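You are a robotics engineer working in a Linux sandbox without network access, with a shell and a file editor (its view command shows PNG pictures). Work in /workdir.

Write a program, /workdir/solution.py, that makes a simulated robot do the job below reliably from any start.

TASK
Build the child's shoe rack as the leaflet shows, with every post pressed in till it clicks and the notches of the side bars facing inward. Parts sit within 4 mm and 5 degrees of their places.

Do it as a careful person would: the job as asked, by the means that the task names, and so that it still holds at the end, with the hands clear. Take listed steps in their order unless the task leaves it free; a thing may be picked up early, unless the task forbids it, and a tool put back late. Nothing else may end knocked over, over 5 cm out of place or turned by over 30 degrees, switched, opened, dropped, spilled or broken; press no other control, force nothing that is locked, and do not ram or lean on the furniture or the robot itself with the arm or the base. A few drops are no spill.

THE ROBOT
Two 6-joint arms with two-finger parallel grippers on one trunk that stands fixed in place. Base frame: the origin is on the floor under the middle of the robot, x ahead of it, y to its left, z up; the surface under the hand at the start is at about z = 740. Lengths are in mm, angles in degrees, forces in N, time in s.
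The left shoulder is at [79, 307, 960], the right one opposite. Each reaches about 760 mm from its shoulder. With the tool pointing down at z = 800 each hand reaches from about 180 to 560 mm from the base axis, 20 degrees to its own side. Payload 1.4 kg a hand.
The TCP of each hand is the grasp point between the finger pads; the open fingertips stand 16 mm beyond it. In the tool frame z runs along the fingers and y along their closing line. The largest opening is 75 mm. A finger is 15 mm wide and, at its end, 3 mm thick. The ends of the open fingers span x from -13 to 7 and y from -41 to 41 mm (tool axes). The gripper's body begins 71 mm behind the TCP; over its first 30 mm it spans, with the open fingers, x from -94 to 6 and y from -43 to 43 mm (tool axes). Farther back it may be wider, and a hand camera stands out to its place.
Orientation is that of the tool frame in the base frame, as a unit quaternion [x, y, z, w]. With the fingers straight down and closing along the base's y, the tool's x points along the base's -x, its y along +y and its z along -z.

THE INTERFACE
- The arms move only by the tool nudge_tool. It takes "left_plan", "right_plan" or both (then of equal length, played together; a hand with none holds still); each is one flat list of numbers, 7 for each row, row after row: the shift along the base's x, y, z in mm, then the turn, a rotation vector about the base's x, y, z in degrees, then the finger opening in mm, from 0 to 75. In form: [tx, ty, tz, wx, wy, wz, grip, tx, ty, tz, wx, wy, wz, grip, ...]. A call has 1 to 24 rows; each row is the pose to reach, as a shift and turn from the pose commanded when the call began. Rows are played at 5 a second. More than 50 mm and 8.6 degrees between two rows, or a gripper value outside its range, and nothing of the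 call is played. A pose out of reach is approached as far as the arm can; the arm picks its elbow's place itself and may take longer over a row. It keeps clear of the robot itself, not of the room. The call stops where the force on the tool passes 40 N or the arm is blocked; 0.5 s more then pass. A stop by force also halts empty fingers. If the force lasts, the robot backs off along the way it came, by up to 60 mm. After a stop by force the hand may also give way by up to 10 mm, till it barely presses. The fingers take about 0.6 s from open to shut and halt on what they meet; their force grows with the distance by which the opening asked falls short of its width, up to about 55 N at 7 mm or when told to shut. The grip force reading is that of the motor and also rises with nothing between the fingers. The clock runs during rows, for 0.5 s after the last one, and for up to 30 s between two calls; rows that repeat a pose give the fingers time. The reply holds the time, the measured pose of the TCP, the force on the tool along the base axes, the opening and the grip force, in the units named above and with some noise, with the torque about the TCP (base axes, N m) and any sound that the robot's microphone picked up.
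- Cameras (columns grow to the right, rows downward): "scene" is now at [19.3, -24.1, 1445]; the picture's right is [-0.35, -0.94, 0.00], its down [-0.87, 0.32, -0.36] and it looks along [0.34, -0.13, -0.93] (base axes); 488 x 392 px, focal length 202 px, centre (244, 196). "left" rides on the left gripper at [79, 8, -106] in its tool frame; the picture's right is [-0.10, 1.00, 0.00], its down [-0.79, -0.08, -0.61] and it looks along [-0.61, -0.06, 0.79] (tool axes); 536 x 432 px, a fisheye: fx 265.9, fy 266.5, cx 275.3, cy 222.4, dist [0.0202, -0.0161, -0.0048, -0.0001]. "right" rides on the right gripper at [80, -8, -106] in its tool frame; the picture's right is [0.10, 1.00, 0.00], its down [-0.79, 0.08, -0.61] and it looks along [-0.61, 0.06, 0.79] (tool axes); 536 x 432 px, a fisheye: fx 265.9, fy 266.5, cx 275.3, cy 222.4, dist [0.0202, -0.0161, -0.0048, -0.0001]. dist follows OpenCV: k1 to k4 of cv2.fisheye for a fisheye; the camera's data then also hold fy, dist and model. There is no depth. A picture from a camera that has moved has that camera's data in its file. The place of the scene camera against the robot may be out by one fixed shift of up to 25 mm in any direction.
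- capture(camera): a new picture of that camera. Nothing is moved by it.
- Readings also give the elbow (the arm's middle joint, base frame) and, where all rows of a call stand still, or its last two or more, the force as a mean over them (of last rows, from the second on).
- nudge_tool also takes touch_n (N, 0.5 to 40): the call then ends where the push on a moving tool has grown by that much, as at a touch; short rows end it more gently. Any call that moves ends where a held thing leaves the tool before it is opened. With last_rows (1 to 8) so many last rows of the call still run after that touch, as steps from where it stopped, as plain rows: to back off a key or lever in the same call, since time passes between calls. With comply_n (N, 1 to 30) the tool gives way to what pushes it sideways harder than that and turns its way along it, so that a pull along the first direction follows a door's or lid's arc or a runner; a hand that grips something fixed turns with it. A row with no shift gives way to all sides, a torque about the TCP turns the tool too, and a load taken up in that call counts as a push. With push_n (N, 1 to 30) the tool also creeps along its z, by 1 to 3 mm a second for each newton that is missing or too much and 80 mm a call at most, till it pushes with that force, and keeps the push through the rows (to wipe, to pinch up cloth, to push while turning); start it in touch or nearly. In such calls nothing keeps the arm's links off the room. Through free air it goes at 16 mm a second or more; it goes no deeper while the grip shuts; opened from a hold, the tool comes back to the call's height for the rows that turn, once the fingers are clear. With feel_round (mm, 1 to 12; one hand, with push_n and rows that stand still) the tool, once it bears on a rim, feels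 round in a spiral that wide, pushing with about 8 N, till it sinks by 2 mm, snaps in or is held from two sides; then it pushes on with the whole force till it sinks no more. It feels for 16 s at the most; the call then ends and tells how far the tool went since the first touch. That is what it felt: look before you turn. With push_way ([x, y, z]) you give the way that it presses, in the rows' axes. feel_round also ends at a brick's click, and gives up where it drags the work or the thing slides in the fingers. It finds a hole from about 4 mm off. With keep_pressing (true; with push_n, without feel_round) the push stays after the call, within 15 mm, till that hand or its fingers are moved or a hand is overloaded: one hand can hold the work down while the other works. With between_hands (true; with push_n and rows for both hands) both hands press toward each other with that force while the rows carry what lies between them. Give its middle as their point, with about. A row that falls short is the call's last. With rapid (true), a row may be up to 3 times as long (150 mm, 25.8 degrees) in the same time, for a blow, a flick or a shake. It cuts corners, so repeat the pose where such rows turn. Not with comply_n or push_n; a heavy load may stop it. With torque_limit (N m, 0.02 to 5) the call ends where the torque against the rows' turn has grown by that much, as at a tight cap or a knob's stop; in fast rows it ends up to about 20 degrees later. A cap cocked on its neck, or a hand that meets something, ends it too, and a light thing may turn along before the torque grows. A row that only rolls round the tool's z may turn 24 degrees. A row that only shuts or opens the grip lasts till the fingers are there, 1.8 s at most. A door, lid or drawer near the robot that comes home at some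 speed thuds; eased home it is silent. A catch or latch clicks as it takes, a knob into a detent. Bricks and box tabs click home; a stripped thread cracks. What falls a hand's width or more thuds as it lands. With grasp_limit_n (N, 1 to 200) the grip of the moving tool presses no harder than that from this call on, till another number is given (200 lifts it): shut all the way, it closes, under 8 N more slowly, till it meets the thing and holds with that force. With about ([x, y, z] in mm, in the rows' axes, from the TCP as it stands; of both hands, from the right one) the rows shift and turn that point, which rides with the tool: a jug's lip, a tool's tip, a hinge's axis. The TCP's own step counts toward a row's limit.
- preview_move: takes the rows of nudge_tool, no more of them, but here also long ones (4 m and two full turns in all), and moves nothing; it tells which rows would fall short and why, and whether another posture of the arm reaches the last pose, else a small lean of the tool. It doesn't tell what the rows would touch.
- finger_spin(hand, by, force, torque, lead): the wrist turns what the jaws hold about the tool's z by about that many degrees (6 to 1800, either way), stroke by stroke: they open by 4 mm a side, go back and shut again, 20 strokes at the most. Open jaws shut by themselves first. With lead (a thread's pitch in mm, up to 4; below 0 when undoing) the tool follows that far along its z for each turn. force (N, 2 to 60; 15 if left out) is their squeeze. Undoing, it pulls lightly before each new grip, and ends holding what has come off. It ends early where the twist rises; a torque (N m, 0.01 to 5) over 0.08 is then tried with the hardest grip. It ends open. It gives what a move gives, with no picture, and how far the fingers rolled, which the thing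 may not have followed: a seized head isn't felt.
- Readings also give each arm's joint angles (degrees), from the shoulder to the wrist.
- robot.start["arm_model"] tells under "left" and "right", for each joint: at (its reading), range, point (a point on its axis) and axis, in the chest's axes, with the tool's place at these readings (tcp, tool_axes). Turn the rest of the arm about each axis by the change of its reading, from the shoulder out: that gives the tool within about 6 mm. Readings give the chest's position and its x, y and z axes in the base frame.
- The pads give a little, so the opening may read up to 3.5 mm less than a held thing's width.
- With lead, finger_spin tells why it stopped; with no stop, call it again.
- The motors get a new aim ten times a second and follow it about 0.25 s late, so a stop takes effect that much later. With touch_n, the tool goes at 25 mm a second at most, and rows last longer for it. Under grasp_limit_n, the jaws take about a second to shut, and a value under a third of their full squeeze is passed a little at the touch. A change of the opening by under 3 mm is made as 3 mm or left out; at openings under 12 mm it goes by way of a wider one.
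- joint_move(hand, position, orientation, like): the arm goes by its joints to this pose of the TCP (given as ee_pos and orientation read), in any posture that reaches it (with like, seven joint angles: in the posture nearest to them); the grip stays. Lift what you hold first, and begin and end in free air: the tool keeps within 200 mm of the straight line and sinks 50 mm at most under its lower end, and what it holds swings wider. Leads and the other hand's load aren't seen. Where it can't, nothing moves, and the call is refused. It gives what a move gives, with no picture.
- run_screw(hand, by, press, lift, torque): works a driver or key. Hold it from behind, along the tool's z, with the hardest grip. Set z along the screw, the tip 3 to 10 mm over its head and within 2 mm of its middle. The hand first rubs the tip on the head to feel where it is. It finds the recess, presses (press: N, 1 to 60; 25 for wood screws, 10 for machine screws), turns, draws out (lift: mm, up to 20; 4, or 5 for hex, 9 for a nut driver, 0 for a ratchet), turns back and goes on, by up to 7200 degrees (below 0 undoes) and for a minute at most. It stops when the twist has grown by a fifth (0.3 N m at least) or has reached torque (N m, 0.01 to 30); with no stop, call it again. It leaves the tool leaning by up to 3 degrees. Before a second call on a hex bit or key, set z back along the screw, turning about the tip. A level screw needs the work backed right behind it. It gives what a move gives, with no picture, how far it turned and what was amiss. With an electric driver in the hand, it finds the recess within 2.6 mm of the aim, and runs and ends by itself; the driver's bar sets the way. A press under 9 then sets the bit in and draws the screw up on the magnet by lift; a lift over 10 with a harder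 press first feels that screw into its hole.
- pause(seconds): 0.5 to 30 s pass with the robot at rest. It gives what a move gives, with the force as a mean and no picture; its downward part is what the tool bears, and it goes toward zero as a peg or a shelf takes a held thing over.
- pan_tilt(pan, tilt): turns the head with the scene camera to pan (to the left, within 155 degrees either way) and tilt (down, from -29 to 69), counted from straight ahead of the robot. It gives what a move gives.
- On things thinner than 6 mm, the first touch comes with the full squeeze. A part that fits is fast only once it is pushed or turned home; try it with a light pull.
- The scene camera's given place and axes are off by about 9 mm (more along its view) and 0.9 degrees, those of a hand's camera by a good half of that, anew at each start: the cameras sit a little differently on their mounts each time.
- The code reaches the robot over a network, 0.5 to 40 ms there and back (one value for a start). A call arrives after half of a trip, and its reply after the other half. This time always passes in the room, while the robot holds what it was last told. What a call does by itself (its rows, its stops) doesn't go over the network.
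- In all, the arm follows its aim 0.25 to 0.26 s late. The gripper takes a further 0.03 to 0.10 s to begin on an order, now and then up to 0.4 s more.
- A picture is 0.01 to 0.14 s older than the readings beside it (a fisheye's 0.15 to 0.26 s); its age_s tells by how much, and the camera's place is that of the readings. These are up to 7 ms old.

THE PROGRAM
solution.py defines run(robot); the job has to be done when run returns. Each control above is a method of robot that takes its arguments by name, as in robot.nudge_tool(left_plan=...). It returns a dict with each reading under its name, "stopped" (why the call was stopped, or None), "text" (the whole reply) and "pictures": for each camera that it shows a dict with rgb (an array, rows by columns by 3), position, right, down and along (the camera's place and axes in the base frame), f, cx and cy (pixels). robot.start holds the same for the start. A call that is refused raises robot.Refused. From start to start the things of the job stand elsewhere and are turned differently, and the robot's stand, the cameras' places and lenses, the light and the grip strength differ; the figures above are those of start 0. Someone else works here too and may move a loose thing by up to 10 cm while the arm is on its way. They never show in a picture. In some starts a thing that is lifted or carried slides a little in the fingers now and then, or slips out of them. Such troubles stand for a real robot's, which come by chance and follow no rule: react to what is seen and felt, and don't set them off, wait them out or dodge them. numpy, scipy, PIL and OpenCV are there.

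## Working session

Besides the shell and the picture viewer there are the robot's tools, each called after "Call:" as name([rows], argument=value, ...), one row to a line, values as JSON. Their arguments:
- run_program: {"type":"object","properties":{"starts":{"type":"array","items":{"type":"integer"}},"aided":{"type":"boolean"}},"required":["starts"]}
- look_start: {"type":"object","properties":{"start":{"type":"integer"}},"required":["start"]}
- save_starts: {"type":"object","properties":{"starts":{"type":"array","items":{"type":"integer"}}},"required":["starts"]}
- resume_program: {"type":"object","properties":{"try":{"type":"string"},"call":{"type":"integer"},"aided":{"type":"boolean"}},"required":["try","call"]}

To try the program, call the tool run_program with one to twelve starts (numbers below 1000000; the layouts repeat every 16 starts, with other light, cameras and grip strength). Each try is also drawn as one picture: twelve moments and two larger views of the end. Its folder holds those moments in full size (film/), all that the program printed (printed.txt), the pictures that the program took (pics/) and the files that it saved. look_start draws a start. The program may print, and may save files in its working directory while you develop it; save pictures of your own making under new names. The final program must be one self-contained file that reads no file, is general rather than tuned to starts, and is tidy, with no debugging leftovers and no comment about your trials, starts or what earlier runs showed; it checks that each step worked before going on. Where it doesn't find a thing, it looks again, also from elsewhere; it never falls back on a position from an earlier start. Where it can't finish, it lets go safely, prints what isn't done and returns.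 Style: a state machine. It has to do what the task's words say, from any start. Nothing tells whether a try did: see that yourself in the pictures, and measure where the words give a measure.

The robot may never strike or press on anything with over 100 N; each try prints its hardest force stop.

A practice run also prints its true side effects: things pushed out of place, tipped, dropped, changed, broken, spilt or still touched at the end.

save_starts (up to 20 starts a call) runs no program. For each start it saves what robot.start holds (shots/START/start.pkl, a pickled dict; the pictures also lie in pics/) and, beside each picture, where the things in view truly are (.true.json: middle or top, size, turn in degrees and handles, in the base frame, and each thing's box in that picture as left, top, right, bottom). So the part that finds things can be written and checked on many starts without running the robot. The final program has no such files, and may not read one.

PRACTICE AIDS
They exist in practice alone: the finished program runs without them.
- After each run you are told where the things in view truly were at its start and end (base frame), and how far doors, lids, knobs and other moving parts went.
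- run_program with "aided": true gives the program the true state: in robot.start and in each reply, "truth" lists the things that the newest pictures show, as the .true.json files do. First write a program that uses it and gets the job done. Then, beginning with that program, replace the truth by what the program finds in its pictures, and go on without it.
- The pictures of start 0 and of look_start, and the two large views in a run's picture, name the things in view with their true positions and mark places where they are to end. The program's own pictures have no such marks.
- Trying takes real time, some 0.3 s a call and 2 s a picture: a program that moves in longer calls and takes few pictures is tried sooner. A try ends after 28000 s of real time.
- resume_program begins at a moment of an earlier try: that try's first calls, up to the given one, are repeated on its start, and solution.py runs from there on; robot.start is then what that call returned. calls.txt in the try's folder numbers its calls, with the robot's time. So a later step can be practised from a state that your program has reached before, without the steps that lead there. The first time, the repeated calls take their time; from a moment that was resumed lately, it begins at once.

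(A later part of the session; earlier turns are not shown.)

```bash
cd /workdir; cat src/g_plan.py
```

```text
# ---------------------------------------------------------------- choosing grasps, relays and viewpoints

Grasp = collections.namedtuple("Grasp", "pose opening cost firm")
Move = collections.namedtuple("Move", "cost action hand part place tool opening partner", defaults=[None])
HOVER = 55.0
SPINS = np.array([turn("z", angle) for angle in range(0, 360, 15)])


def pinch(point, azimuth, tilt, depth):
    """A hand that has the point on the middle line of its pads, this far beyond the TCP."""
    return tool(point, azimuth, tilt) @ at(6 - 0.4 * depth, 0, -depth)


def rod_grasps(opening, rows):
    return [Grasp(flip @ pinch([0, 0, along], 0, tilt, depth), opening, cost, True)
            for along, tilt, depth, cost in rows for flip in (np.eye(4), turn("y", 180))]


def bar_grasps(rows):
    return [Grasp(turn("z", side) @ at(0, 0, 21) @ turn("y", roll) @ pinch([0, along, 0], 90, tilt, depth),
                  46 if abs(roll) > 45 else 38, cost, not roll) for along, tilt, roll, depth, cost in rows for side in (0, 180)]


BAR_GRASPS = bar_grasps(
    [(0, 0, 0, 4, 0.1), (0, 15, 0, 4, 0), (0, 30, 0, 4, 0.3), (0, 45, 0, 4, 1), (0, -15, 0, 4, 0.6),
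     (-21, 0, 0, 4, 0.8), (-21, 30, 0, 4, 0.8), (21, 0, 0, 4, 0.8), (-46, 15, 0, 4, 2), (-46, 45, 0, 4, 3.5)]
    + [(along, tilt, 0, 8, 1.2) for along in (-21, 0, 21) for tilt in (-20, -10, 0)] + [(33, tilt, 0, 8, 2) for tilt in (-8, 8)]
    + [(0, tilt, side * roll, 9, roll / 6) for tilt in (0, 20) for roll in (15, 26, 37) for side in (-1, 1)]
    + [(along, tilt, roll, 9, 2) for along, tilt in ((-50, 35), (50, -20), (-50, 0)) for roll in (-90, 90, 180)])
GRASPS = {
    POST: rod_grasps(36, [(42, 30, 0, 0), (42, 43, 0, 0.5), (42, 15, 0, 0.8), (33, 62, 9, 3), (33, 90, 9, 5),
                          (-33, 90, 9, 5), (33, -55, 9, 4)]),
    RAIL: rod_grasps(30, [(0, 90, 6, 0), (0, 70, 6, 0.5), (0, 110, 6, 0.5), (45, 90, 6, 1), (45, 70, 6, 1.3),
                          (-45, 90, 6, 1), (0, 90, 10.5, 1.5), (45, 80, 10.5, 2.5), (-45, 90, 10.5, 2.5)]),
    MIDDLE_BAR: BAR_GRASPS, TOP_BAR: BAR_GRASPS}


def moved_with(kind, old, new, T):
    """Pose T, moved as a part has moved from old to new; a rod's turn about itself or end for end doesn't count."""
    if kind.round:
        a, b = old[:3, 2], new[:3, 2]
        new = pose(aligned(a, np.sign(a @ b) * b)[:3, :3] @ old[:3, :3], new[:3, 3])
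    return new @ inv(old) @ T


def way_in(purpose, T):
    """The direction in which a hand comes to its pose."""
    if purpose == "meet":
        return T[..., :3, 2]
    across = T[..., :3, 1] * (purpose == "pick")
    return unit(across * across[..., 2:] - UP)


class Planner:
    """Rates hand poses by reach and clearance, and finds the cheapest chain of grasps that brings a part to its seat."""

    RELAY, CHEAP = {"hand_over": 3.0, "set_down": 4.0}, 4.5

    def __init__(self, belief, room, sight, start):
        self.belief, self.room, self.sight = belief, room, sight
        self.random, self.whim, self.shunned = np.random.default_rng(2), 0.0, []
        self.fields = {hand: View(hand, start["pictures"][hand]) for hand in HANDS}
        for hand, field in self.fields.items():
            field.cover_hand(MOUNTS[hand], WIDE)
            field.open = cv2.erode(field.open, np.ones((21, 21)))

    def shun(self, move, cost):
        """Hand poses like those of a move that has failed cost more from now on."""
        self.shunned += [(m.hand, m.tool, cost) for m in (move, move.partner) if m]

    def rate(self, hand, T, opening, purpose, part):
        """The cost of each pose in an array: infinite if the hand can't come to it."""
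        kin = self.belief.kin[hand]
        q = kin.inverse(np.array([shifted(T, -d * way_in(purpose, T)) for d in (0, 0.4 * HOVER, HOVER + 10)]))
        margin = kin.margin(q).min(0)
        cost = np.where(margin > 5, (np.maximum(22 - margin, 0) / 9) ** 2, np.inf)
        if purpose != "meet":
            cost[T[:, 2, 2] > -0.25] = np.inf
        i = np.flatnonzero(np.isfinite(cost))
        if len(i):
            gaps = self.room.clearance(hand, q[:, i], opening, ignore=[part], alone=True)
            gap = np.minimum(gaps.min(0), gaps[-1] - 6)
            cost[i] += np.where(gap > 0, (np.maximum(12 - gap, 0) / 6) ** 2, np.inf) + (np.maximum(22 - gaps[-1], 0) / 9) ** 2
            lever = kin.jacobian(q[0, i], T[i, :3, 3])[:, 2]
            give = np.sum(lever ** 2 / Arm.STIFFNESS, 1)
            cost[i] += (give / 5.5) ** 3 * (1 if purpose == "press" else 0.3) + 0.3 * (q[0, i, 5] / 1.5) ** 2
            if purpose == "press":
                aim = q[0, i] - 24 * lever / Arm.STIFFNESS
                cost[i] += 12 * ((kin.margin(aim) < 0) | (self.room.own_gap(self.room.body(hand, aim, opening)) < 0))
            if part.kind.round:
                cost[i] += (1 if purpose == "meet" else 12) * T[i, 2, 1] ** 2
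        for _, failed, penalty in (entry for entry in self.shunned if entry[0] == hand):
            cost += penalty * np.exp(-np.sum(((T - failed)[:, :3] / [0.5, 0.5, 0.5, 50]) ** 2, (1, 2)))
        return cost + self.whim * self.random.random(len(cost))

    def options(self, hand, part, grasps, places, purpose):
        """For each place of a part and each grasp: the cost and pose of the hand, a rod being turned as suits best."""
        spins = SPINS if part.kind.round else SPINS[:1]
        T = np.array(places)[:, None, None] @ spins @ np.array([g.pose for g in grasps])[:, None]
        cost, openings = np.zeros(T.shape[:3]), np.array([g.opening for g in grasps])
        for opening in set(openings):
            some = T[:, openings == opening]
            cost[:, openings == opening] = self.rate(hand, some.reshape(-1, 4, 4), opening, purpose, part).reshape(some.shape[:3])
        return cost.min(2), np.take_along_axis(T, cost.argmin(2)[:, :, None, None, None], 2)[:, :, 0]

    def stations(self, kind):
        """Poses in the air at which a part may go from hand to hand."""
        level = aligned(kind.axis, np.array([0, 1.0, 0])) @ at(*-kind.shape.ball[:3])
        yaws, rolls = ((0, -25, 25), [0]) if kind.round else ([0], range(0, 360, 30))
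        return [at(x, 0, z) @ turn("z", yaw + end) @ turn("y", roll) @ level for x, z in ((300, 1080), (380, 1060), (350, 1150))
                for yaw in yaws for end in (0, 180) for roll in rolls]

    def spots(self, part):
        """Poses for a bar on the table, with free room round them; rods would roll away."""
        if part.kind.round:
            return []
        low, high = self.room.low + 20, self.room.high - 20
        steps = np.arange(2500)[:, None] * [0.81917, 0.67104, 0.5497] + self.whim
        places = np.r_[low, 0] + steps % 1 * np.r_[high - low, 360]
        places = np.array([at(x, y, TABLE) @ turn("z", angle) @ part.kind.rests[0] for x, y, angle in places])
        balls = moved_balls(places, part.kind.balls)
        inside = np.all((balls[..., :2] > low) & (balls[..., :2] < high), (1, 2))
        return places[inside][self.room.distance(balls[inside] + [0, 0, 14, 0], [part]).min(1) > 13][:300]

    @staticmethod
    def apart(kind, grasps):
        """For each two grasps: nothing if both hands fit on the part at once, else infinity."""
        hands = np.array([moved_balls(g.pose, hand_balls(g.opening + 10)[0]) for g in grasps])
        if kind.round:
            hands[..., 0], hands[..., 1] = norm(hands[..., :2]), 0
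        return np.array([np.where(ball_gaps(hands, balls) > 14, 0, np.inf) for balls in hands])

    def relays(self, part, grasps, value, wanted, spots):
        """Lowers the value of each grasp where another hand or a spot on the table helps.

        Returns the first moves of these ways, and the cost of going on from each spot.
        Of the awkward grasps, only the wanted ones are followed up on the table.
        """
        moves, onward, price = {}, np.zeros(0), np.array([g.cost for g in grasps])
        stations, apart = self.stations(part.kind), self.apart(part.kind, grasps)
        air = {hand: self.options(hand, part, grasps, stations, "meet") for hand in HANDS}
        used = {hand: np.flatnonzero(wanted[hand] | (price < 1)) for hand in HANDS}
        table = {hand: self.options(hand, part, [grasps[g] for g in used[hand]], spots, "pick") for hand in HANDS if len(spots)}
        for _, hand in itertools.product(range(2), HANDS):
            other = OTHER[hand]
            total = air[hand][0][:, :, None] + apart + (air[other][0] + price + value[other])[:, None] + self.RELAY["hand_over"]
            for g in np.flatnonzero(total.min((0, 2)) < value[hand]):
                s, k = np.unravel_index(total[:, g].argmin(), total[:, g].shape)
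                T, value[hand][g] = air[hand][1][s, g], total[s, g, k]
                place = T @ inv(grasps[g].pose)
                partner = Move(0, "meet", other, part, place, air[other][1][s, k], grasps[k].opening + 10)
                moves[hand, g] = Move(total[s, g, k], "hand_over", hand, part, place, T, grasps[g].opening + 10, partner)
            if table:
                onward = np.min([(table[h][0] + (price + value[h])[used[h]]).min(1) for h in HANDS], 0)
                total = table[hand][0] + onward[:, None] + self.RELAY["set_down"]
                for g, costs, tools in zip(used[hand], total.T, table[hand][1].swapaxes(0, 1)):
                    s = costs.argmin()
                    if costs[s] < value[hand][g]:
                        value[hand][g] = costs[s]
                        moves[hand, g] = Move(costs[s], "set_down", hand, part, spots[s], tools[s], grasps[g].opening)
        return moves, onward

    def seatings(self, part, grasps, seat):
        """For each hand and grasp, the cost of bringing the part home; and the moves that do it."""
        place, value, moves = self.belief.shelf.pose @ seat.pose, {}, {}
        places = [place, place @ turn("y", 180)][:1 + part.kind.round]
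        for hand in HANDS:
            cost, T = self.options(hand, part, grasps, places, "press" if part.kind is POST else "fit")
            value[hand] = cost.min(0) + [0 if g.firm else np.inf for g in grasps]
            for g, end in enumerate(cost.argmin(0)):
                moves[hand, g] = Move(value[hand][g], "fit", hand, part, place, T[end, g], grasps[g].opening)
        return value, moves

    def pick(self, parts, seats, surcharges=None):
        """Shares the parts out among the seats: pairs of a seat and the move that takes up its part, the cheapest first."""
        grasps = GRASPS[parts[0].kind]
        price = np.array([g.cost for g in grasps])
        picks = {hand: [self.options(hand, part, grasps, [part.pose], "pick") for part in parts] for hand in HANDS}
        costs = np.array([[cost[0] + price for cost, _ in picks[hand]] for hand in HANDS])
        costs += 0 if surcharges is None else surcharges[:, None]
        wanted = dict(zip(HANDS, np.isfinite(costs).any(1)))
        values = [self.seatings(parts[0], grasps, seat)[0] for seat in seats]
        for with_help in (False, True):
            for value in values if with_help else ():
                self.relays(parts[0], grasps, value, wanted, self.spots(parts[0]))
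            totals = np.array([[costs[h] + value[hand] for h, hand in enumerate(HANDS)] for value in values])
            plans = []
            for s, p in zip(*linear_sum_assignment(totals.min((1, 3)).clip(max=100))):
                h, g = np.unravel_index(totals[s, :, p].argmin(), totals[s, :, p].shape)
                T = picks[HANDS[h]][p][1][0, g]
                plans.append((seats[s], Move(totals[s, h, p, g], "pick", HANDS[h], parts[p], parts[p].pose, T, grasps[g].opening)))
            if max(move.cost for _, move in plans) < self.CHEAP:
                break
        return sorted(plans, key=lambda plan: plan[1].cost)

    def carry(self, part, seat):
        """The best next move for a held part."""
        grasps = [self.present_grasp(part)] + GRASPS[part.kind]
        value, moves = self.seatings(part, grasps, seat)
        if value[part.hand][0] > self.CHEAP:
            wanted = {hand: np.arange(len(grasps)) < (hand == part.hand) for hand in HANDS}
            moves.update(self.relays(part, grasps, value, wanted, self.spots(part))[0])
        return moves[part.hand, 0]

    @staticmethod
    def present_grasp(part):
        return Grasp(inv(part.pose), 46 if part.kind in BARS else GRASPS[part.kind][0].opening, np.inf, True)

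    def holds(self, part, purpose):
        """Each grasp of a part where it is, for each hand, with the move that takes it."""
        grasps = GRASPS[part.kind]
        for hand in HANDS:
            cost, T = self.options(hand, part, grasps, [part.pose], purpose)
            for g, grasp in enumerate(grasps):
                yield grasp, Move(cost[0, g] + grasp.cost, purpose, hand, part, part.pose, T[0, g], grasp.opening)

    def easiest(self, part, purpose):
        return min((move for _, move in self.holds(part, purpose)), key=lambda move: move.cost)

    def standing_aside(self, posts, bars):
        """For each loose post, a surcharge unless it is among those that most keep a hand from one of the bars."""
        gaps = np.full(len(posts), 20.0)
        for bar in bars:
            with self.room.foreseen((), (POST,)):
                move = self.easiest(bar, "pick")
            if self.easiest(bar, "pick").cost > move.cost + 3:
                q = self.belief.kin[move.hand].inverse(np.array([shifted(move.tool, rise * UP) for rise in (0, 25, HOVER)]))
                body = self.room.body(move.hand, q, move.opening).reshape(-1, 4)
                gaps = np.minimum(gaps, [ball_gaps(moved_balls(post.pose, POST.balls), body) for post in posts])
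        return np.minimum((gaps - gaps.min()) / 2, 10)

    def stow(self, bar, seat, future):
        """The next move toward standing a bar where it is easy to bring to its seat in the future."""
        grasps, moves = GRASPS[bar.kind], [Move(np.inf, "set_down", bar.hand, bar, None, None, 0)]
        with self.room.foreseen(future[0], ()):
            spots = self.spots(bar)
        with self.room.foreseen(*future):
            onward = self.relays(bar, grasps, self.seatings(bar, grasps, seat)[0], dict.fromkeys(HANDS, False), spots)[1]
        if bar.hand:
            holds = [(self.present_grasp(bar), moves[0]._replace(cost=0))]
        else:
            holds = sorted(self.holds(bar, "pick"), key=lambda hold: hold[1].cost)[:12]
        for grasp, move in holds if len(spots) else ():
            cost, T = self.options(move.hand, bar, [grasp], spots, "pick")
            total = move.cost + self.RELAY["set_down"] + cost[:, 0] + onward
            s = total.argmin()
            move = move._replace(place=spots[s], tool=T[s, 0], opening=grasp.opening) if bar.hand else move
            moves.append(move._replace(cost=total[s]))
        return min(moves, key=lambda move: move.cost)

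    def lookout(self, hand, points, distance, across=None, unlike=(), avoid=None, part=None):
        """A pose from which the hand's camera has the points in plain view, if possible along a given line.

        It keeps off grazing views, which glare; and near the points, the outline of a given part is to stand out.
        """
        belief, kin, count, centre = self.belief, self.belief.kin[hand], 4000, points.mean(0)
        azimuth, tilt, right, down, far = self.random.uniform([-150, -15, -0.7, -0.8, 0.75], [150, 65, 0.7, 0.2, 1.5], (count, 5)).T
        T = np.tile(np.eye(4), (count, 1, 1))
        T[:, :3, :3] = Rotation.from_euler("ZY", np.c_[azimuth, 180 - tilt], degrees=True).as_matrix()
        seen_at = apply(MOUNTS[hand], unit(np.c_[right, down, np.ones(count)]) * distance * far[:, None])
        T[:, :3, 3] = centre - (T[:, :3, :3] @ seen_at[..., None])[..., 0]
        T[0] = belief.tool(hand)
        q, cameras = kin.inverse(T), T @ MOUNTS[hand]
        P, rays = apply(np.linalg.inv(cameras), points), centre - cameras[:, :3, 3]
        shown = self.fields[hand].shows(P)
        score = -1.5 * np.abs(np.log(norm(rays) / distance)) + 0.8 * unit(P)[..., 2].min(1)
        score += 2 * np.abs(unit(rays) @ across) if across is not None else -unit(rays)[:, 2]
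        score -= (np.maximum(unit(rays)[:, 2] + 0.35, 0) / 0.22) ** 2
        score -= sum(1.5 * np.exp(-norm(cameras[:, :3, 3] - eye) / 90) for eye in unlike)
        score -= 0.15 * np.nan_to_num(norm(q - belief.angles(hand))) + 1e3 * (kin.margin(q) < 10)
        score -= np.nan_to_num(np.maximum(q[:, 4] / DEG - 125, 0) / 20) ** 2
        order = np.argsort(-score - 4 * shown.mean(1))[:500]
        order = order[score[order] > -100]
        if len(order) and avoid is not None:
            order = order[ball_gaps(self.room.body(hand, q[order], WIDE), avoid) > 35]
        order = order[self.room.clearance(hand, q[order], WIDE) > 25][:30] if len(order) else order
        for i in order:
            surroundings = self.sight.surroundings(hand, [part], cameras[i])
            shown[i] &= self.sight.unhidden(P[i] * 0.95, P[i] * 0.95, None, *surroundings)
            if part:
                X = belief.where(part)
                outline = self.sight.outline(self.fields[hand], part.kind, inv(cameras[i]) @ X, surroundings)[0]
                outline = outline[norm(apply(X, outline)[:, None] - points).min(1) < 40]
                ends = part.kind.round * np.sum(np.abs(outline[:, 2]) >= part.kind.length / 2)
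                score[i] += 3 * np.tanh(len(outline) / 25) + 2 * np.tanh(ends / 3)
        return T[order[np.argmax(score[order] + 4 * shown[order].mean(1))]] if len(order) else None
```

```bash
cd /workdir; cat dev/common.py dev/trace.py dev/t62.py dev/t64.py; ls runs/022_start6 runs/022_start6/snaps | head -30
```

```text
import sys,pickle,subprocess,importlib,time,json,os
sys.path[:0]=['/workdir','/workdir/dev']
subprocess.run([sys.executable,'/workdir/build.py','/workdir/dev/lib.py','/workdir/dev/snap.py'],check=True)
from lib import *
import lib
from mont import mont
np.set_printoptions(precision=2,suppress=True,linewidth=200)
def overlay(sight,view,things=None,s=2,fits=None):
    b=sight.belief; img=cv2.resize((255*(view.rgb/255)**.8)[:,:,::-1].astype(np.uint8),None,fx=s,fy=s,interpolation=cv2.INTER_CUBIC)
    for t in things or b.known():
        X=inv(b.camera(view.name))@b.where(t); P,o=sight.outline(view,t.kind,X,sight.surroundings(view.name,[t]))
        for u in (view.pixels(apply(X,P))+.5)*s-.5: cv2.circle(img,tuple(np.round(u*16).astype(int)),14,(255,0,255),-1,cv2.LINE_AA,4)
        if t.kind in BARS:
            u=(view.pixels(apply(X,[[0,0,34],[22,0,34]]))*s).astype(int); cv2.line(img,tuple(u[0]),tuple(u[1]),(0,255,255),2)
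        if fits and fits.get(t):
            u=(view.pixels(apply(X,P.mean(0) if len(P) else np.zeros(3)))*s).astype(int); cv2.putText(img,'%d'%(100*fits[t].share),tuple(u),0,.5,(0,255,0),1)
    return img
NAMES={'bottom shelf':SHELF,'rack post':POST,'rack rail':RAIL,'middle side bar':MIDDLE_BAR,'top side bar':TOP_BAR}
def errors(b,truth):
    out=[]
    for tr in truth:
        k=NAMES.get(tr['name']); c=[t for t in b.known() if t.kind is k]
        if k is None: continue
        if not c: out.append((tr['name'],None,None)); continue
        d=[apply(b.where(t),k.shape.ball[:3]*(k is not SHELF)+[0,0,13*(k is SHELF)])-tr['centre'] for t in c]; i=np.argmin(norm(np.array(d)))
        out.append((tr['name'],d[i],c[i]))
    return out
import glob
def folder(run):
    r,_,s=str(run).partition('.'); return glob.glob(f'/workdir/runs/{int(r):03d}_start{s or "*"}')[0]
ST=pickle.load(open('/workdir/shots/0/start.pkl','rb')); FIELDS={}
def snap(run,n,kind='look'):
    f=glob.glob(f'{folder(run)}/snaps/{kind}{n:03d}*.pkl') if kind=='look' else glob.glob(f'{folder(run)}/snaps/state{n:03d}_{kind}.pkl')
    job=load_obj(f[0])
    if not FIELDS: FIELDS.update(Planner(job.belief,job.room,job.sight,ST).fields)
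    job.planner.fields=FIELDS
    job.folder=os.path.dirname(os.path.dirname(f[0])); return job
def picture(folder,n):
    looks=sorted(glob.glob(f'{folder}/snaps/look*.pkl')); pics=sorted((f for f in glob.glob(f'{folder}/pics/*.png') if 'scene' not in f and '/000_' not in f),key=lambda f:int(os.path.basename(f).split('_')[0]))
    f=pics[len(pics)-len(looks)+looks.index(f'{folder}/snaps/look{n:03d}.pkl')]; p=json.load(open(f[:-4]+'.json')); p['rgb']=cv2.imread(f)[:,:,::-1]; return f[:-4].split('_')[-1],p
import re
def events(f):
    return sorted(glob.glob(f+'/snaps/look*.pkl')+glob.glob(f+'/snaps/state*.pkl'),key=lambda x:(int(re.findall(r'\d{3,}',os.path.basename(x))[0]),os.path.getmtime(x)))
def number(a): return int(re.findall(r'\d{3,}',os.path.basename(a))[0])
def truth_of(f,n): return pickle.load(open(f'{f}/snaps/truth{n:03d}.pkl','rb'))
def true_shelves(f):
    """look number -> true shelf pose, refined by the built parts"""
    seats=[s for st in leaflet() for s in st if s.kind is not RAIL and s.pose[2,3]<120]; groups={}; key=None; keys={}
    for a in sorted(glob.glob(f+'/snaps/truth*.pkl'),key=number):
        t=pickle.load(open(a,'rb')); s=next((x for x in t if x['name']=='bottom shelf'),None)
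        if s: key=(s['centre'][0],s['centre'][1],s['yaw'])
        keys[number(a)]=key
        if key: groups.setdefault(key,set()).update((x['name'],*x['centre']) for x in t if x['tilt'] in(0,180) and x['name'] in('rack post','middle side bar'))
    out={}
    for key,items in groups.items():
        S=at(key[0],key[1],740)@turn('z',key[2]+(180 if np.sin(key[2]*DEG)<0 else 0)); A=[np.zeros(2)]; B=[np.zeros(2)]
        for name,*c in items:
            p=apply(inv(S),c)
            for s in seats:
                if NAMES[name] is s.kind and norm(p[:2]-s.pose[:2,3])<3 and abs(p[2]-(67 if s.kind is POST else 128))<1: A.append(s.pose[:2,3]); B.append(p[:2])
        A,B=np.array(A),np.array(B); J=np.zeros((len(A),2,3)); J[:,0,0]=J[:,1,1]=1; J[:,0,2]=-A[:,1]; J[:,1,2]=A[:,0]
        J=np.vstack([J.reshape(-1,3),[0,0,1/DEG]]); x=np.linalg.lstsq(J,np.r_[(B-A).ravel(),0],rcond=None)[0]; out[key]=S@at(x[0],x[1])@turn('z',x[2]/DEG)
    return {n:out.get(k) for n,k in keys.items()}
def middle(kind,T): return apply(T,kind.shape.ball[:3])
np.set_printoptions(precision=1, suppress=True, linewidth=200)
NAMES = {'rail holder': HOLDER, 'bottom shelf': SHELF, 'rack post': POST, 'rack rail': RAIL, 'middle side bar': MIDDLE_BAR, 'top side bar': TOP_BAR}
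LOG = open('trace.txt', 'w', buffering=1)
def log(*a): print(*a, file=LOG)
TIMES = collections.Counter()
class Proxy:
    def __init__(s, robot): s.robot, s.start, s.Refused, s.n, s.last, s.truth = robot, robot.start, robot.Refused, 0, None, None
    def __getattr__(s, name):
        def call(**kw):
            s.n += 1; t0 = time.time()
            r = getattr(s.robot, name)(**kw); TIMES[name] += time.time() - t0; TIMES[name + ' n'] += 1
            if r.get('truth'): s.truth = r['truth']
            if name == 'capture': s.last = r
            elif name == 'preview_move':
                if 'every row' not in r['text']: log('      PREVIEW', r['text'])
            else:
                ex = [l for l in r['text'].split('\n') if not l.startswith(('left_', 'right_', 'chest', 'head', 't:', 'truth')) and 'joints allow' not in l]
                h = next((h for h in HANDS if h + '_plan' in kw), None)
                if h: log('      #%d t=%.0f' % (s.n, r['t']), h, len(kw[h + '_plan']) // 7, 'rows', np.array(r[h + '_ee_pos']), 'F', np.array(r[h + '_contact_force']), 'w', r[h + '_grip_width'], ' | '.join(ex)[:400])
            return r
        return call
def overlay(sight, view, fits, s=1.5):
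    b = sight.belief; img = cv2.resize((255 * (view.rgb / 255) ** .8)[:, :, ::-1].astype(np.uint8), None, fx=s, fy=s, interpolation=cv2.INTER_CUBIC)
    for t in b.known():
        X = inv(b.camera(view.name)) @ b.where(t); P, o = sight.outline(view, t.kind, X, sight.surroundings(view.name, [t]))
        for u in (view.pixels(apply(X, P)) + .5) * s - .5: cv2.circle(img, tuple(np.round(u * 16).astype(int)), 10, (255, 0, 255), -1, cv2.LINE_AA, 4)
        if t.kind in BARS:
            u = (view.pixels(apply(X, [[0, 0, 34], [22, 0, 34]])) * s).astype(int); cv2.line(img, tuple(u[0]), tuple(u[1]), (0, 255, 255), 1)
        if fits.get(t) and len(P):
            u = (view.pixels(apply(X, P.mean(0))) * s).astype(int); cv2.putText(img, '%d' % (100 * fits[t].share), tuple(u), 0, .45, (0, 255, 0), 1)
    return img
def truth_errors(job):
    b, out = job.belief, []
    def mid(t): return apply(b.where(t), t.kind.shape.ball[:3] * (t.kind is not SHELF) + [0, 0, 13 * (t.kind is SHELF)])
    for t in [b.shelf] + ([job.move.part] if job.move else []) + ([b.things[2]] if job.seat.kind is RAIL else []):
        c = [np.array(x['centre']) for x in job.robot.truth or [] if NAMES.get(x['name']) is t.kind]
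        if t.pose is not None and c: d = min((mid(t) - x for x in c), key=norm); out.append(f'{t.kind.name} {d}')
    return '; '.join(out)
FITS = {}
_follow, _look, _press, _hover = Sight.follow, Job.look, Arm.press, Job.hover
def follow(s, view, t):
    FITS[t] = f = _follow(s, view, t); return f
def look(s, hand):
    n = s.robot.n + 1; FITS.clear(); dump_obj(s, f'snaps/look{n:03d}.pkl'); t0 = time.process_time()
    v = _look(s, hand); b = s.belief
    log(f'    look #{n} {hand} {time.process_time() - t0:.1f}s known {len(b.known())}', ' '.join(f'{t.kind.name[:2]}{b.things.index(t)}:{f.share * 100:.0f}/{f.count}' for t, f in FITS.items() if f), '|', truth_errors(s))
    p = s.move and s.move.part
    if p and p.hand and s.move.action == 'fit': log('       misfit', s.misfit(p, b.shelf.pose @ s.seat.pose).ravel(), 'unsure %.2f' % s.unsure(p))
    if s.robot.truth: pickle.dump(s.robot.truth, open(f'snaps/truth{n:03d}.pkl', 'wb'))
    if p and p.built and p is s.seat.part and p.kind in BARS: log('       seat misfit', s.misfit(p, b.shelf.pose @ s.seat.pose).ravel(), 'unsure z %.2f' % s.unsure(p, [2]))
    cv2.imwrite(f'over/{n:03d}.jpg', overlay(s.sight, v, FITS)); return v
def press(s, q, point, force): log('     press', force); _press(s, q, point, force)
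def hover(s, place, *a):
    _hover(s, place, *a); log('       hovered', s.misfit(s.move.part, s.belief.shelf.pose @ place).ravel())
_bare, _height = Sight.bareness, Job.height
def bare(s, view, bar, rail, place):
    r = _bare(s, view, bar, rail, place); log('       bareness', apply(inv(s.belief.shelf.pose), place[:3, 3]), '%.2f' % r[0] if r else None); return r
def height(s):
    r = _height(s); log('       height %.1f' % r); return r
Sight.bareness, Job.height = bare, height
Sight.follow, Job.look, Arm.press, Job.hover = follow, look, press, hover
def wrap(name, f):
    def state(s):
        m = s.move
        if name not in ('recover',) or True: dump_obj(s, f'snaps/state{s.robot.n:03d}_{name}.pkl')
        log(f'#{s.robot.n} {name}: {s.seat.name}', (m.hand, round(float(m.cost), 1), m.tool[:3, 3], m.tool[:3, 2]) if m and name in ('pick', 'fit', 'lay', 'hand_over', 'set_down') else '')
        try: return f(s)
        except Trouble as t: log('  TROUBLE', t); raise
    setattr(Job, name, state)
for _n in STATES: wrap(_n, getattr(Job, _n))
def run(robot):
    os.makedirs('snaps', exist_ok=True); os.makedirs('over', exist_ok=True); robot = Proxy(robot); t0 = time.time()
    if RESUME:
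        job = load_obj(RESUME, robot); name = os.path.basename(RESUME); robot.n = int(name[5:8])
        st = pickle.load(open('/workdir/shots/0/start.pkl', 'rb')); job.planner.fields = Planner(job.belief, job.room, job.sight, st).fields
        job.run(name[9:-4])
    else: Job(robot).run()
    print('calls', robot.n, 'real', round(time.time() - t0), {k: round(v) for k, v in TIMES.items()})
from common import *
# t62 run:n ... zoomed replay round the seat
def replay(run,n):
    job=snap(run,n); b=job.belief; h,p=picture(job.folder,n); F={}
    f0=job.sight.follow
    def follow(v,t): F[t]=f=f0(v,t); return f
    job.sight.follow=follow
    class R:
        def capture(s,camera): return {'pictures':{h:p}}
    job.robot=R(); job.arms[h].wait=lambda:None
    v=job.look(h); return job,v,F
def zoom(job,v,F,point,half=50,s=5):
    b=job.belief; u=v.pixels(apply(inv(b.camera(v.name)),point)); img=cv2.resize((255*(v.rgb/255)**.7)[:,:,::-1].astype(np.uint8),None,fx=s,fy=s,interpolation=cv2.INTER_CUBIC)
    for t in b.known():
        X=inv(b.camera(v.name))@b.where(t); P,o=job.sight.outline(v,t.kind,X,job.sight.surroundings(v.name,[t]))
        for w in (v.pixels(apply(X,P))+.5)*s-.5: cv2.circle(img,tuple(np.round(w*16).astype(int)),20,(255,0,255),-1,cv2.LINE_AA,4)
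    img=cv2.copyMakeBorder(img,*[2*half*s]*4,0); x,y=(np.clip(u,-half,[536+half,432+half])*s).astype(int)+2*half*s
    return img[y-half*s:y+half*s,x-half*s:x+half*s].copy()
if __name__=='__main__':
    ims=[]
    for a in sys.argv[1:]:
        run,ns=a.split(':')
        for n in map(int,ns.split(',')):
            job,v,F=replay(run,n); b=job.belief; p=job.move.part
            print(run,n,' '.join(f'{t.kind.name[:2]}{b.things.index(t)}:{f.share*100:.0f}/{f.count}' for t,f in F.items() if f))
            im=zoom(job,v,F,apply(b.shelf.pose@job.seat.pose,[0,0,-25 if p.kind is POST else 10]),50 if p.kind is POST else 83,5 if p.kind is POST else 3); cv2.putText(im,f'{run}:{n}{v.name[0]}',(5,15),0,.5,(0,255,255),1); ims.append(im)
    mont(ims,'/workdir/v/a.png',3,1)
from common import *
from t62 import replay, zoom
ims=[]
for a in sys.argv[1:]:
    run,ns=a.split(':')
    for n in map(int,ns.split(',')):
        job=snap(run,n); h,p=picture(job.folder,n); im=(255*(p['rgb']/255)**.8)[:,:,::-1].astype(np.uint8).copy(); cv2.putText(im,f'{run}:{n}{h[0]}',(5,15),0,.5,(0,255,255),1); ims.append(im)
mont(ims,'/workdir/v/a.png',3,1)
runs/022_start6:
calls.txt
film
film.png
over
pics
printed.txt
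snaps
solution.py
trace.txt

runs/022_start6/snaps:
look008.pkl
look012.pkl
look016.pkl
look020.pkl
look024.pkl
look028.pkl
look032.pkl
look040.pkl
look047.pkl
look054.pkl
look058.pkl
look062.pkl
look064.pkl
look073.pkl
look082.pkl
look087.pkl
look096.pkl
look100.pkl
```

```bash
cd /workdir; grep -n "top bar" runs/022_start6/trace.txt | head -20; awk '/^#4[67][0-9] (pick|fit)/{p=1} p{print; n++} n>75{exit}' runs/022_start6/trace.txt | cut -c1-230
```

```text
348:    look #309 left 0.2s known 21 sh0:78/116 to14:98/132 to13:98/107 mi12:91/22 po5:74/57 po3:102/18 po1:67/21 | shelf [ 1.6 -8.2 -0.9]; top bar [ 9.7 -6.1  0.4]
357:    look #319 left 0.2s known 21 sh0:68/195 to14:98/52 | shelf [ 1.3 -8.1 -0.9]; top bar [ 1.8 -4.3  1.6]
530:#464 pick: left top bar ('left', 1.4, array([398.5, 422.5, 762.7]), array([ 0.5, -0.1, -0.9]))
533:    look #469 left 0.4s known 21 sh0:87/128 to13:93/131 po1:87/46 po5:72/66 po3:111/55 po4:101/66 ra18:52/12 mi11:74/19 mi12:100/17 | shelf [ 0.6 -7.8 -0.9]; top bar [11.5 -6.9  0.6]
537:#474 carry: left top bar 
538:#474 fit: left top bar ('left', 0.2, array([499. , 203.9, 990.7]), array([ 0.5, -0. , -0.9]))
540:    look #477 left 0.3s known 21 sh0:96/167 to13:85/54 po1:98/106 mi12:51/49 mi11:88/59 po9:81/56 po8:100/84 po4:50/31 ra20:89/22 ra2:38/16 | shelf [ 0.6 -6.9 -0.9]; top bar [ 6.1 -8.2 -0.9]
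543:    look #481 right 0.3s known 21 to13:95/125 mi12:97/64 po1:100/43 po9:85/84 po10:114/84 | shelf [ 0.7 -7.2 -0.9]; top bar [ 7.1 -7.9 -0.2]
547:    look #484 left 0.4s known 21 sh0:83/222 to13:83/53 po1:95/106 mi12:24/49 mi11:82/57 po9:81/56 po10:76/20 po8:107/84 po4:41/29 ra20:89/15 ra2:47/19 | shelf [ 0.7 -7.2 -0.9]; top bar [ 6.1 -7.4  0. ]
549:    look #486 right 0.3s known 21 to13:92/124 mi12:99/70 po1:100/43 po9:84/84 po10:113/84 | shelf [ 0.7 -7.3 -0.9]; top bar [ 6.3 -7.2  0.6]
553:    look #488 right 0.2s known 21 to13:92/123 po1:100/43 mi12:97/70 po9:82/72 po10:111/76 | shelf [ 0.4 -7.7 -0.9]; top bar [ 6.3 -6.4 -0.5]
557:  TROUBLE the top bar doesn't go in
558:#490 recover: left top bar 
559:#490 choose: left top bar 
560:#490 review: left top bar 
562:    look #493 right 0.3s known 21 ra2:58/104 sh0:95/187 mi11:79/102 to14:100/138 po1:100/57 mi12:83/93 ra20:75/76 ra18:51/74 ra17:27/66 po6:80/59 po7:116/48 po4:78/53 po8:114/47 po5:100/64 po3:108/36 po9:112/47 | shelf [ 1.4 -8.  -0.9]; top bar [ 6.3 -6.1 -0. ]
564:#494 choose: left top bar 
565:#494 carry: left top bar 
566:#494 fit: left top bar ('left', 1.2, array([497.6, 203.2, 990.6]), array([ 0.5, -0. , -0.9]))
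568:    look #496 left 0.3s known 21 sh0:93/178 to13:81/53 po1:99/106 mi12:72/36 mi11:83/59 po9:77/55 po10:71/35 po8:106/84 po4:41/30 ra20:77/14 ra2:53/17 | shelf [ 1.6 -7.2 -0.9]; top bar [ 6.5 -7.2 -1.4]
#464 pick: left top bar ('left', 1.4, array([398.5, 422.5, 762.7]), array([ 0.5, -0.1, -0.9]))
      #466 t=727 left 24 rows [472.5 399.  882. ] F [ 5.2  0.1 -0.6] w 38.7 
      #468 t=729 left 9 rows [390.9 427.5 815. ] F [0.2 1.  2.6] w 38.7 
    look #469 left 0.4s known 21 sh0:87/128 to13:93/131 po1:87/46 po5:72/66 po3:111/55 po4:101/66 ra18:52/12 mi11:74/19 mi12:100/17 | shelf [ 0.6 -7.8 -0.9]; top bar [11.5 -6.9  0.6]
      #471 t=733 left 9 rows [391.3 425.4 756.2] F [-0.2  1.1  2.6] w 38.7 
      #472 t=734 left 2 rows [391.3 425.6 756.1] F [0.  0.5 4.4] w 17.5 
      #474 t=736 left 7 rows [394.4 426.7 815.3] F [ 0.  -0.5 -3.7] w 17.5 
#474 carry: left top bar 
#474 fit: left top bar ('left', 0.2, array([499. , 203.9, 990.7]), array([ 0.5, -0. , -0.9]))
      #476 t=740 left 19 rows [ 494.7  213.1 1030.8] F [ 6.2 -1.   3.2] w 17.5 
    look #477 left 0.3s known 21 sh0:96/167 to13:85/54 po1:98/106 mi12:51/49 mi11:88/59 po9:81/56 po8:100/84 po4:50/31 ra20:89/22 ra2:38/16 | shelf [ 0.6 -6.9 -0.9]; top bar [ 6.1 -8.2 -0.9]
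       misfit [ -0.3   1.1 -43.1  -0.3   2.3 -42. ] unsure 1.51
      #480 t=746 right 16 rows [ 448.2  119.  1092.2] F [-4.8 -3.5 -3.1] w 74.7 
    look #481 right 0.3s known 21 to13:95/125 mi12:97/64 po1:100/43 po9:85/84 po10:114/84 | shelf [ 0.7 -7.2 -0.9]; top bar [ 7.1 -7.9 -0.2]
       misfit [ -0.1   1.4 -45.3  -0.2   0.7 -43.3] unsure 0.79
      #483 t=750 left 8 rows [ 494.9  214.2 1011.5] F [ 6.  -0.9  2.4] w 17.5 
       hovered [ -0.6  -0.6 -25.3  -0.6  -0.5 -24.7]
    look #484 left 0.4s known 21 sh0:83/222 to13:83/53 po1:95/106 mi12:24/49 mi11:82/57 po9:81/56 po10:76/20 po8:107/84 po4:41/29 ra20:89/15 ra2:47/19 | shelf [ 0.7 -7.2 -0.9]; top bar [ 6.1 -7.4  0. ]
       misfit [ -0.2  -0.7 -24.5  -0.2  -0.2 -24.5] unsure 1.02
    look #486 right 0.3s known 21 to13:92/124 mi12:99/70 po1:100/43 po9:84/84 po10:113/84 | shelf [ 0.7 -7.3 -0.9]; top bar [ 6.3 -7.2  0.6]
       misfit [ -0.5  -0.6 -25.5  -0.5  -0.8 -24.7] unsure 0.68
       hovered [ -0.5  -0.6 -25.5  -0.5  -0.8 -24.7]
      #487 t=754 left 7 rows [ 495.1  214.1 1000.1] F [ 2.9 -0.8  4.1] w 17.5 
    look #488 right 0.2s known 21 to13:92/123 po1:100/43 mi12:97/70 po9:82/72 po10:111/76 | shelf [ 0.4 -7.7 -0.9]; top bar [ 6.3 -6.4 -0.5]
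       misfit [ -0.2  -1.4 -12.1  -0.2  -2.6 -16. ] unsure 0.97
       height 14.1
      #490 t=756 left 3 rows [ 494.6  214.7 1017.9] F [-5.8  1.9 -3.6] w 17.5 
  TROUBLE the top bar doesn't go in
#490 recover: left top bar 
#490 choose: left top bar 
#490 review: left top bar 
      #492 t=760 right 17 rows [ 380.7 -114.1  931. ] F [0.  0.4 2. ] w 74.7 
    look #493 right 0.3s known 21 ra2:58/104 sh0:95/187 mi11:79/102 to14:100/138 po1:100/57 mi12:83/93 ra20:75/76 ra18:51/74 ra17:27/66 po6:80/59 po7:116/48 po4:78/53 po8:114/47 po5:100/64 po3:108/36 po9:112/47 | shelf [ 1.4 -8.  
       misfit [ -0.2  -2.6 -31.   -0.1  -2.1 -33.9] unsure 1.90
#494 choose: left top bar 
#494 carry: left top bar 
#494 fit: left top bar ('left', 1.2, array([497.6, 203.2, 990.6]), array([ 0.5, -0. , -0.9]))
      #495 t=764 left 9 rows [ 492.3  212.4 1031.7] F [ 4.9 -1.7  2.5] w 17.5 
    look #496 left 0.3s known 21 sh0:93/178 to13:81/53 po1:99/106 mi12:72/36 mi11:83/59 po9:77/55 po10:71/35 po8:106/84 po4:41/30 ra20:77/14 ra2:53/17 | shelf [ 1.6 -7.2 -0.9]; top bar [ 6.5 -7.2 -1.4]
       misfit [  2.9   1.7 -44.2   2.9   1.2 -43.9] unsure 1.47
      #499 t=770 right 18 rows [ 482.    74.6 1124.8] F [-7.2 -3.6 -4.2] w 74.7 
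    look #500 right 0.3s known 21 to13:85/130 po9:83/84 po10:103/75 po1:100/23 mi12:100/13 | shelf [ 1.5 -7.1 -0.9]; top bar [ 7.5 -7.5 -0.7]
       misfit [  1.6   2.  -44.9   1.6   1.7 -44.7] unsure 0.85
      #502 t=774 left 8 rows [ 493.7  212.6 1012.7] F [ 5.9 -1.1  1.9] w 17.5 
      #503 t=776 left 8 rows [ 494.2  212.9 1013.2] F [ 6.6 -0.2  2.8] w 17.5 
       hovered [ -0.3   0.9 -25.8  -0.3   0.8 -26.3]
    look #504 left 0.4s known 21 sh0:90/200 to13:83/53 po1:97/106 mi12:50/48 mi11:93/59 po9:78/52 po10:70/29 po8:107/84 po4:39/27 ra20:86/16 ra2:43/21 | shelf [ 1.5 -7.3 -0.9]; top bar [ 7.  -7.4 -0.8]
       misfit [  0.1   0.5 -25.3   0.1   0.6 -26.1] unsure 1.07
    look #506 right 0.3s known 21 to13:85/126 po9:83/84 po10:102/75 po1:100/23 mi12:100/12 | shelf [ 1.4 -7.3 -0.9]; top bar [ 7.2 -7.5 -0.6]
       misfit [ -0.2   0.6 -25.6  -0.2   0.7 -26.2] unsure 0.76
       hovered [ -0.2   0.6 -25.6  -0.2   0.7 -26.2]
      #507 t=780 left 7 rows [ 495.2  213.4 1000.1] F [ 4.  -1.5  4.9] w 17.5 
    look #508 right 0.3s known 21 to13:88/127 po9:78/72 po10:101/67 po1:100/23 mi12:100/12 | shelf [ 1.6 -7.1 -0.9]; top bar [ 7.3 -6.2 -1.1]
       misfit [ -0.2  -1.3 -11.7  -0.2  -1.4 -15.1] unsure 1.19
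       height 13.4
      #510 t=783 left 3 rows [ 495.9  213.8 1018.7] F [-4.8  1.8 -3.8] w 17.5 
  TROUBLE the top bar doesn't go in
#510 recover: left top bar 
#510 choose: left top bar 
#510 review: left top bar 
      #512 t=786 right 12 rows [ 348.4 -117.1 1026.5] F [3.6 1.4 2.2] w 74.7 
    look #513 right 0.3s known 21 ra2:78/72 sh0:86/224 mi11:97/92 po1:100/33 to14:100/138 mi12:75/76 ra20:84/79 po7:102/83 ra18:78/57 po6:68/55 ra17:87/49 po8:100/69 po4:50/47 po3:80/32 po5:94/61 po10:120/68 | shelf [ 2.  -8.4 -0.
       misfit [ -0.8  -2.8 -30.8  -0.7  -2.6 -34.1] unsure 2.02
#514 choose: left top bar 
#514 carry: left top bar 
#514 fit: left top bar ('left', 2.2, array([498.7, 202.7, 990.8]), array([ 0.5, -0. , -0.9]))
      #515 t=790 left 9 rows [ 495.6  211.9 1032.6] F [ 5.8 -1.5  2.4] w 17.5 
    look #516 left 0.3s known 21 sh0:96/171 to13:87/52 po1:97/106 mi12:73/48 mi11:87/60 po9:67/47 po10:81/36 po8:104/84 po4:40/32 ra20:82/17 ra2:29/17 | shelf [ 2.1 -6.9 -0.9]; top bar [ 6.1 -7.5 -1.9]
       misfit [ -0.3   1.9 -44.4  -0.3   2.1 -44.6] unsure 1.51
      #519 t=794 right 12 rows [ 484.    91.2 1089.2] F [-6.6 -5.  -4.4] w 74.7 
    look #520 right 0.2s known 21 to13:94/126 po1:97/59 mi12:96/124 po9:80/84 po10:107/84 po3:69/15 po5:64/24 | shelf [ 1.7 -7.3 -0.9]; top bar [ 7.5 -7.4 -0.9]
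       misfit [ -1.1   2.  -45.2  -1.2   1.2 -46. ] unsure 0.80
      #522 t=798 left 8 rows [ 494.3  213.9 1012.9] F [ 6.4 -0.9  1.9] w 17.5 
       hovered [ -0.1  -0.1 -25.6  -0.2  -0.7 -25.9]
    look #523 left 0.5s known 21 sh0:93/183 to13:66/56 po1:97/106 mi12:51/47 mi11:78/60 po9:79/58 po10:69/28 po8:106/84 po4:37/28 ra20:78/16 ra2:38/21 | shelf [ 1.6 -7.4 -0.9]; top bar [ 7.1 -7.2 -0.6]
       misfit [  0.2  -0.7 -25.7   0.2  -0.9 -26.1] unsure 1.05
```

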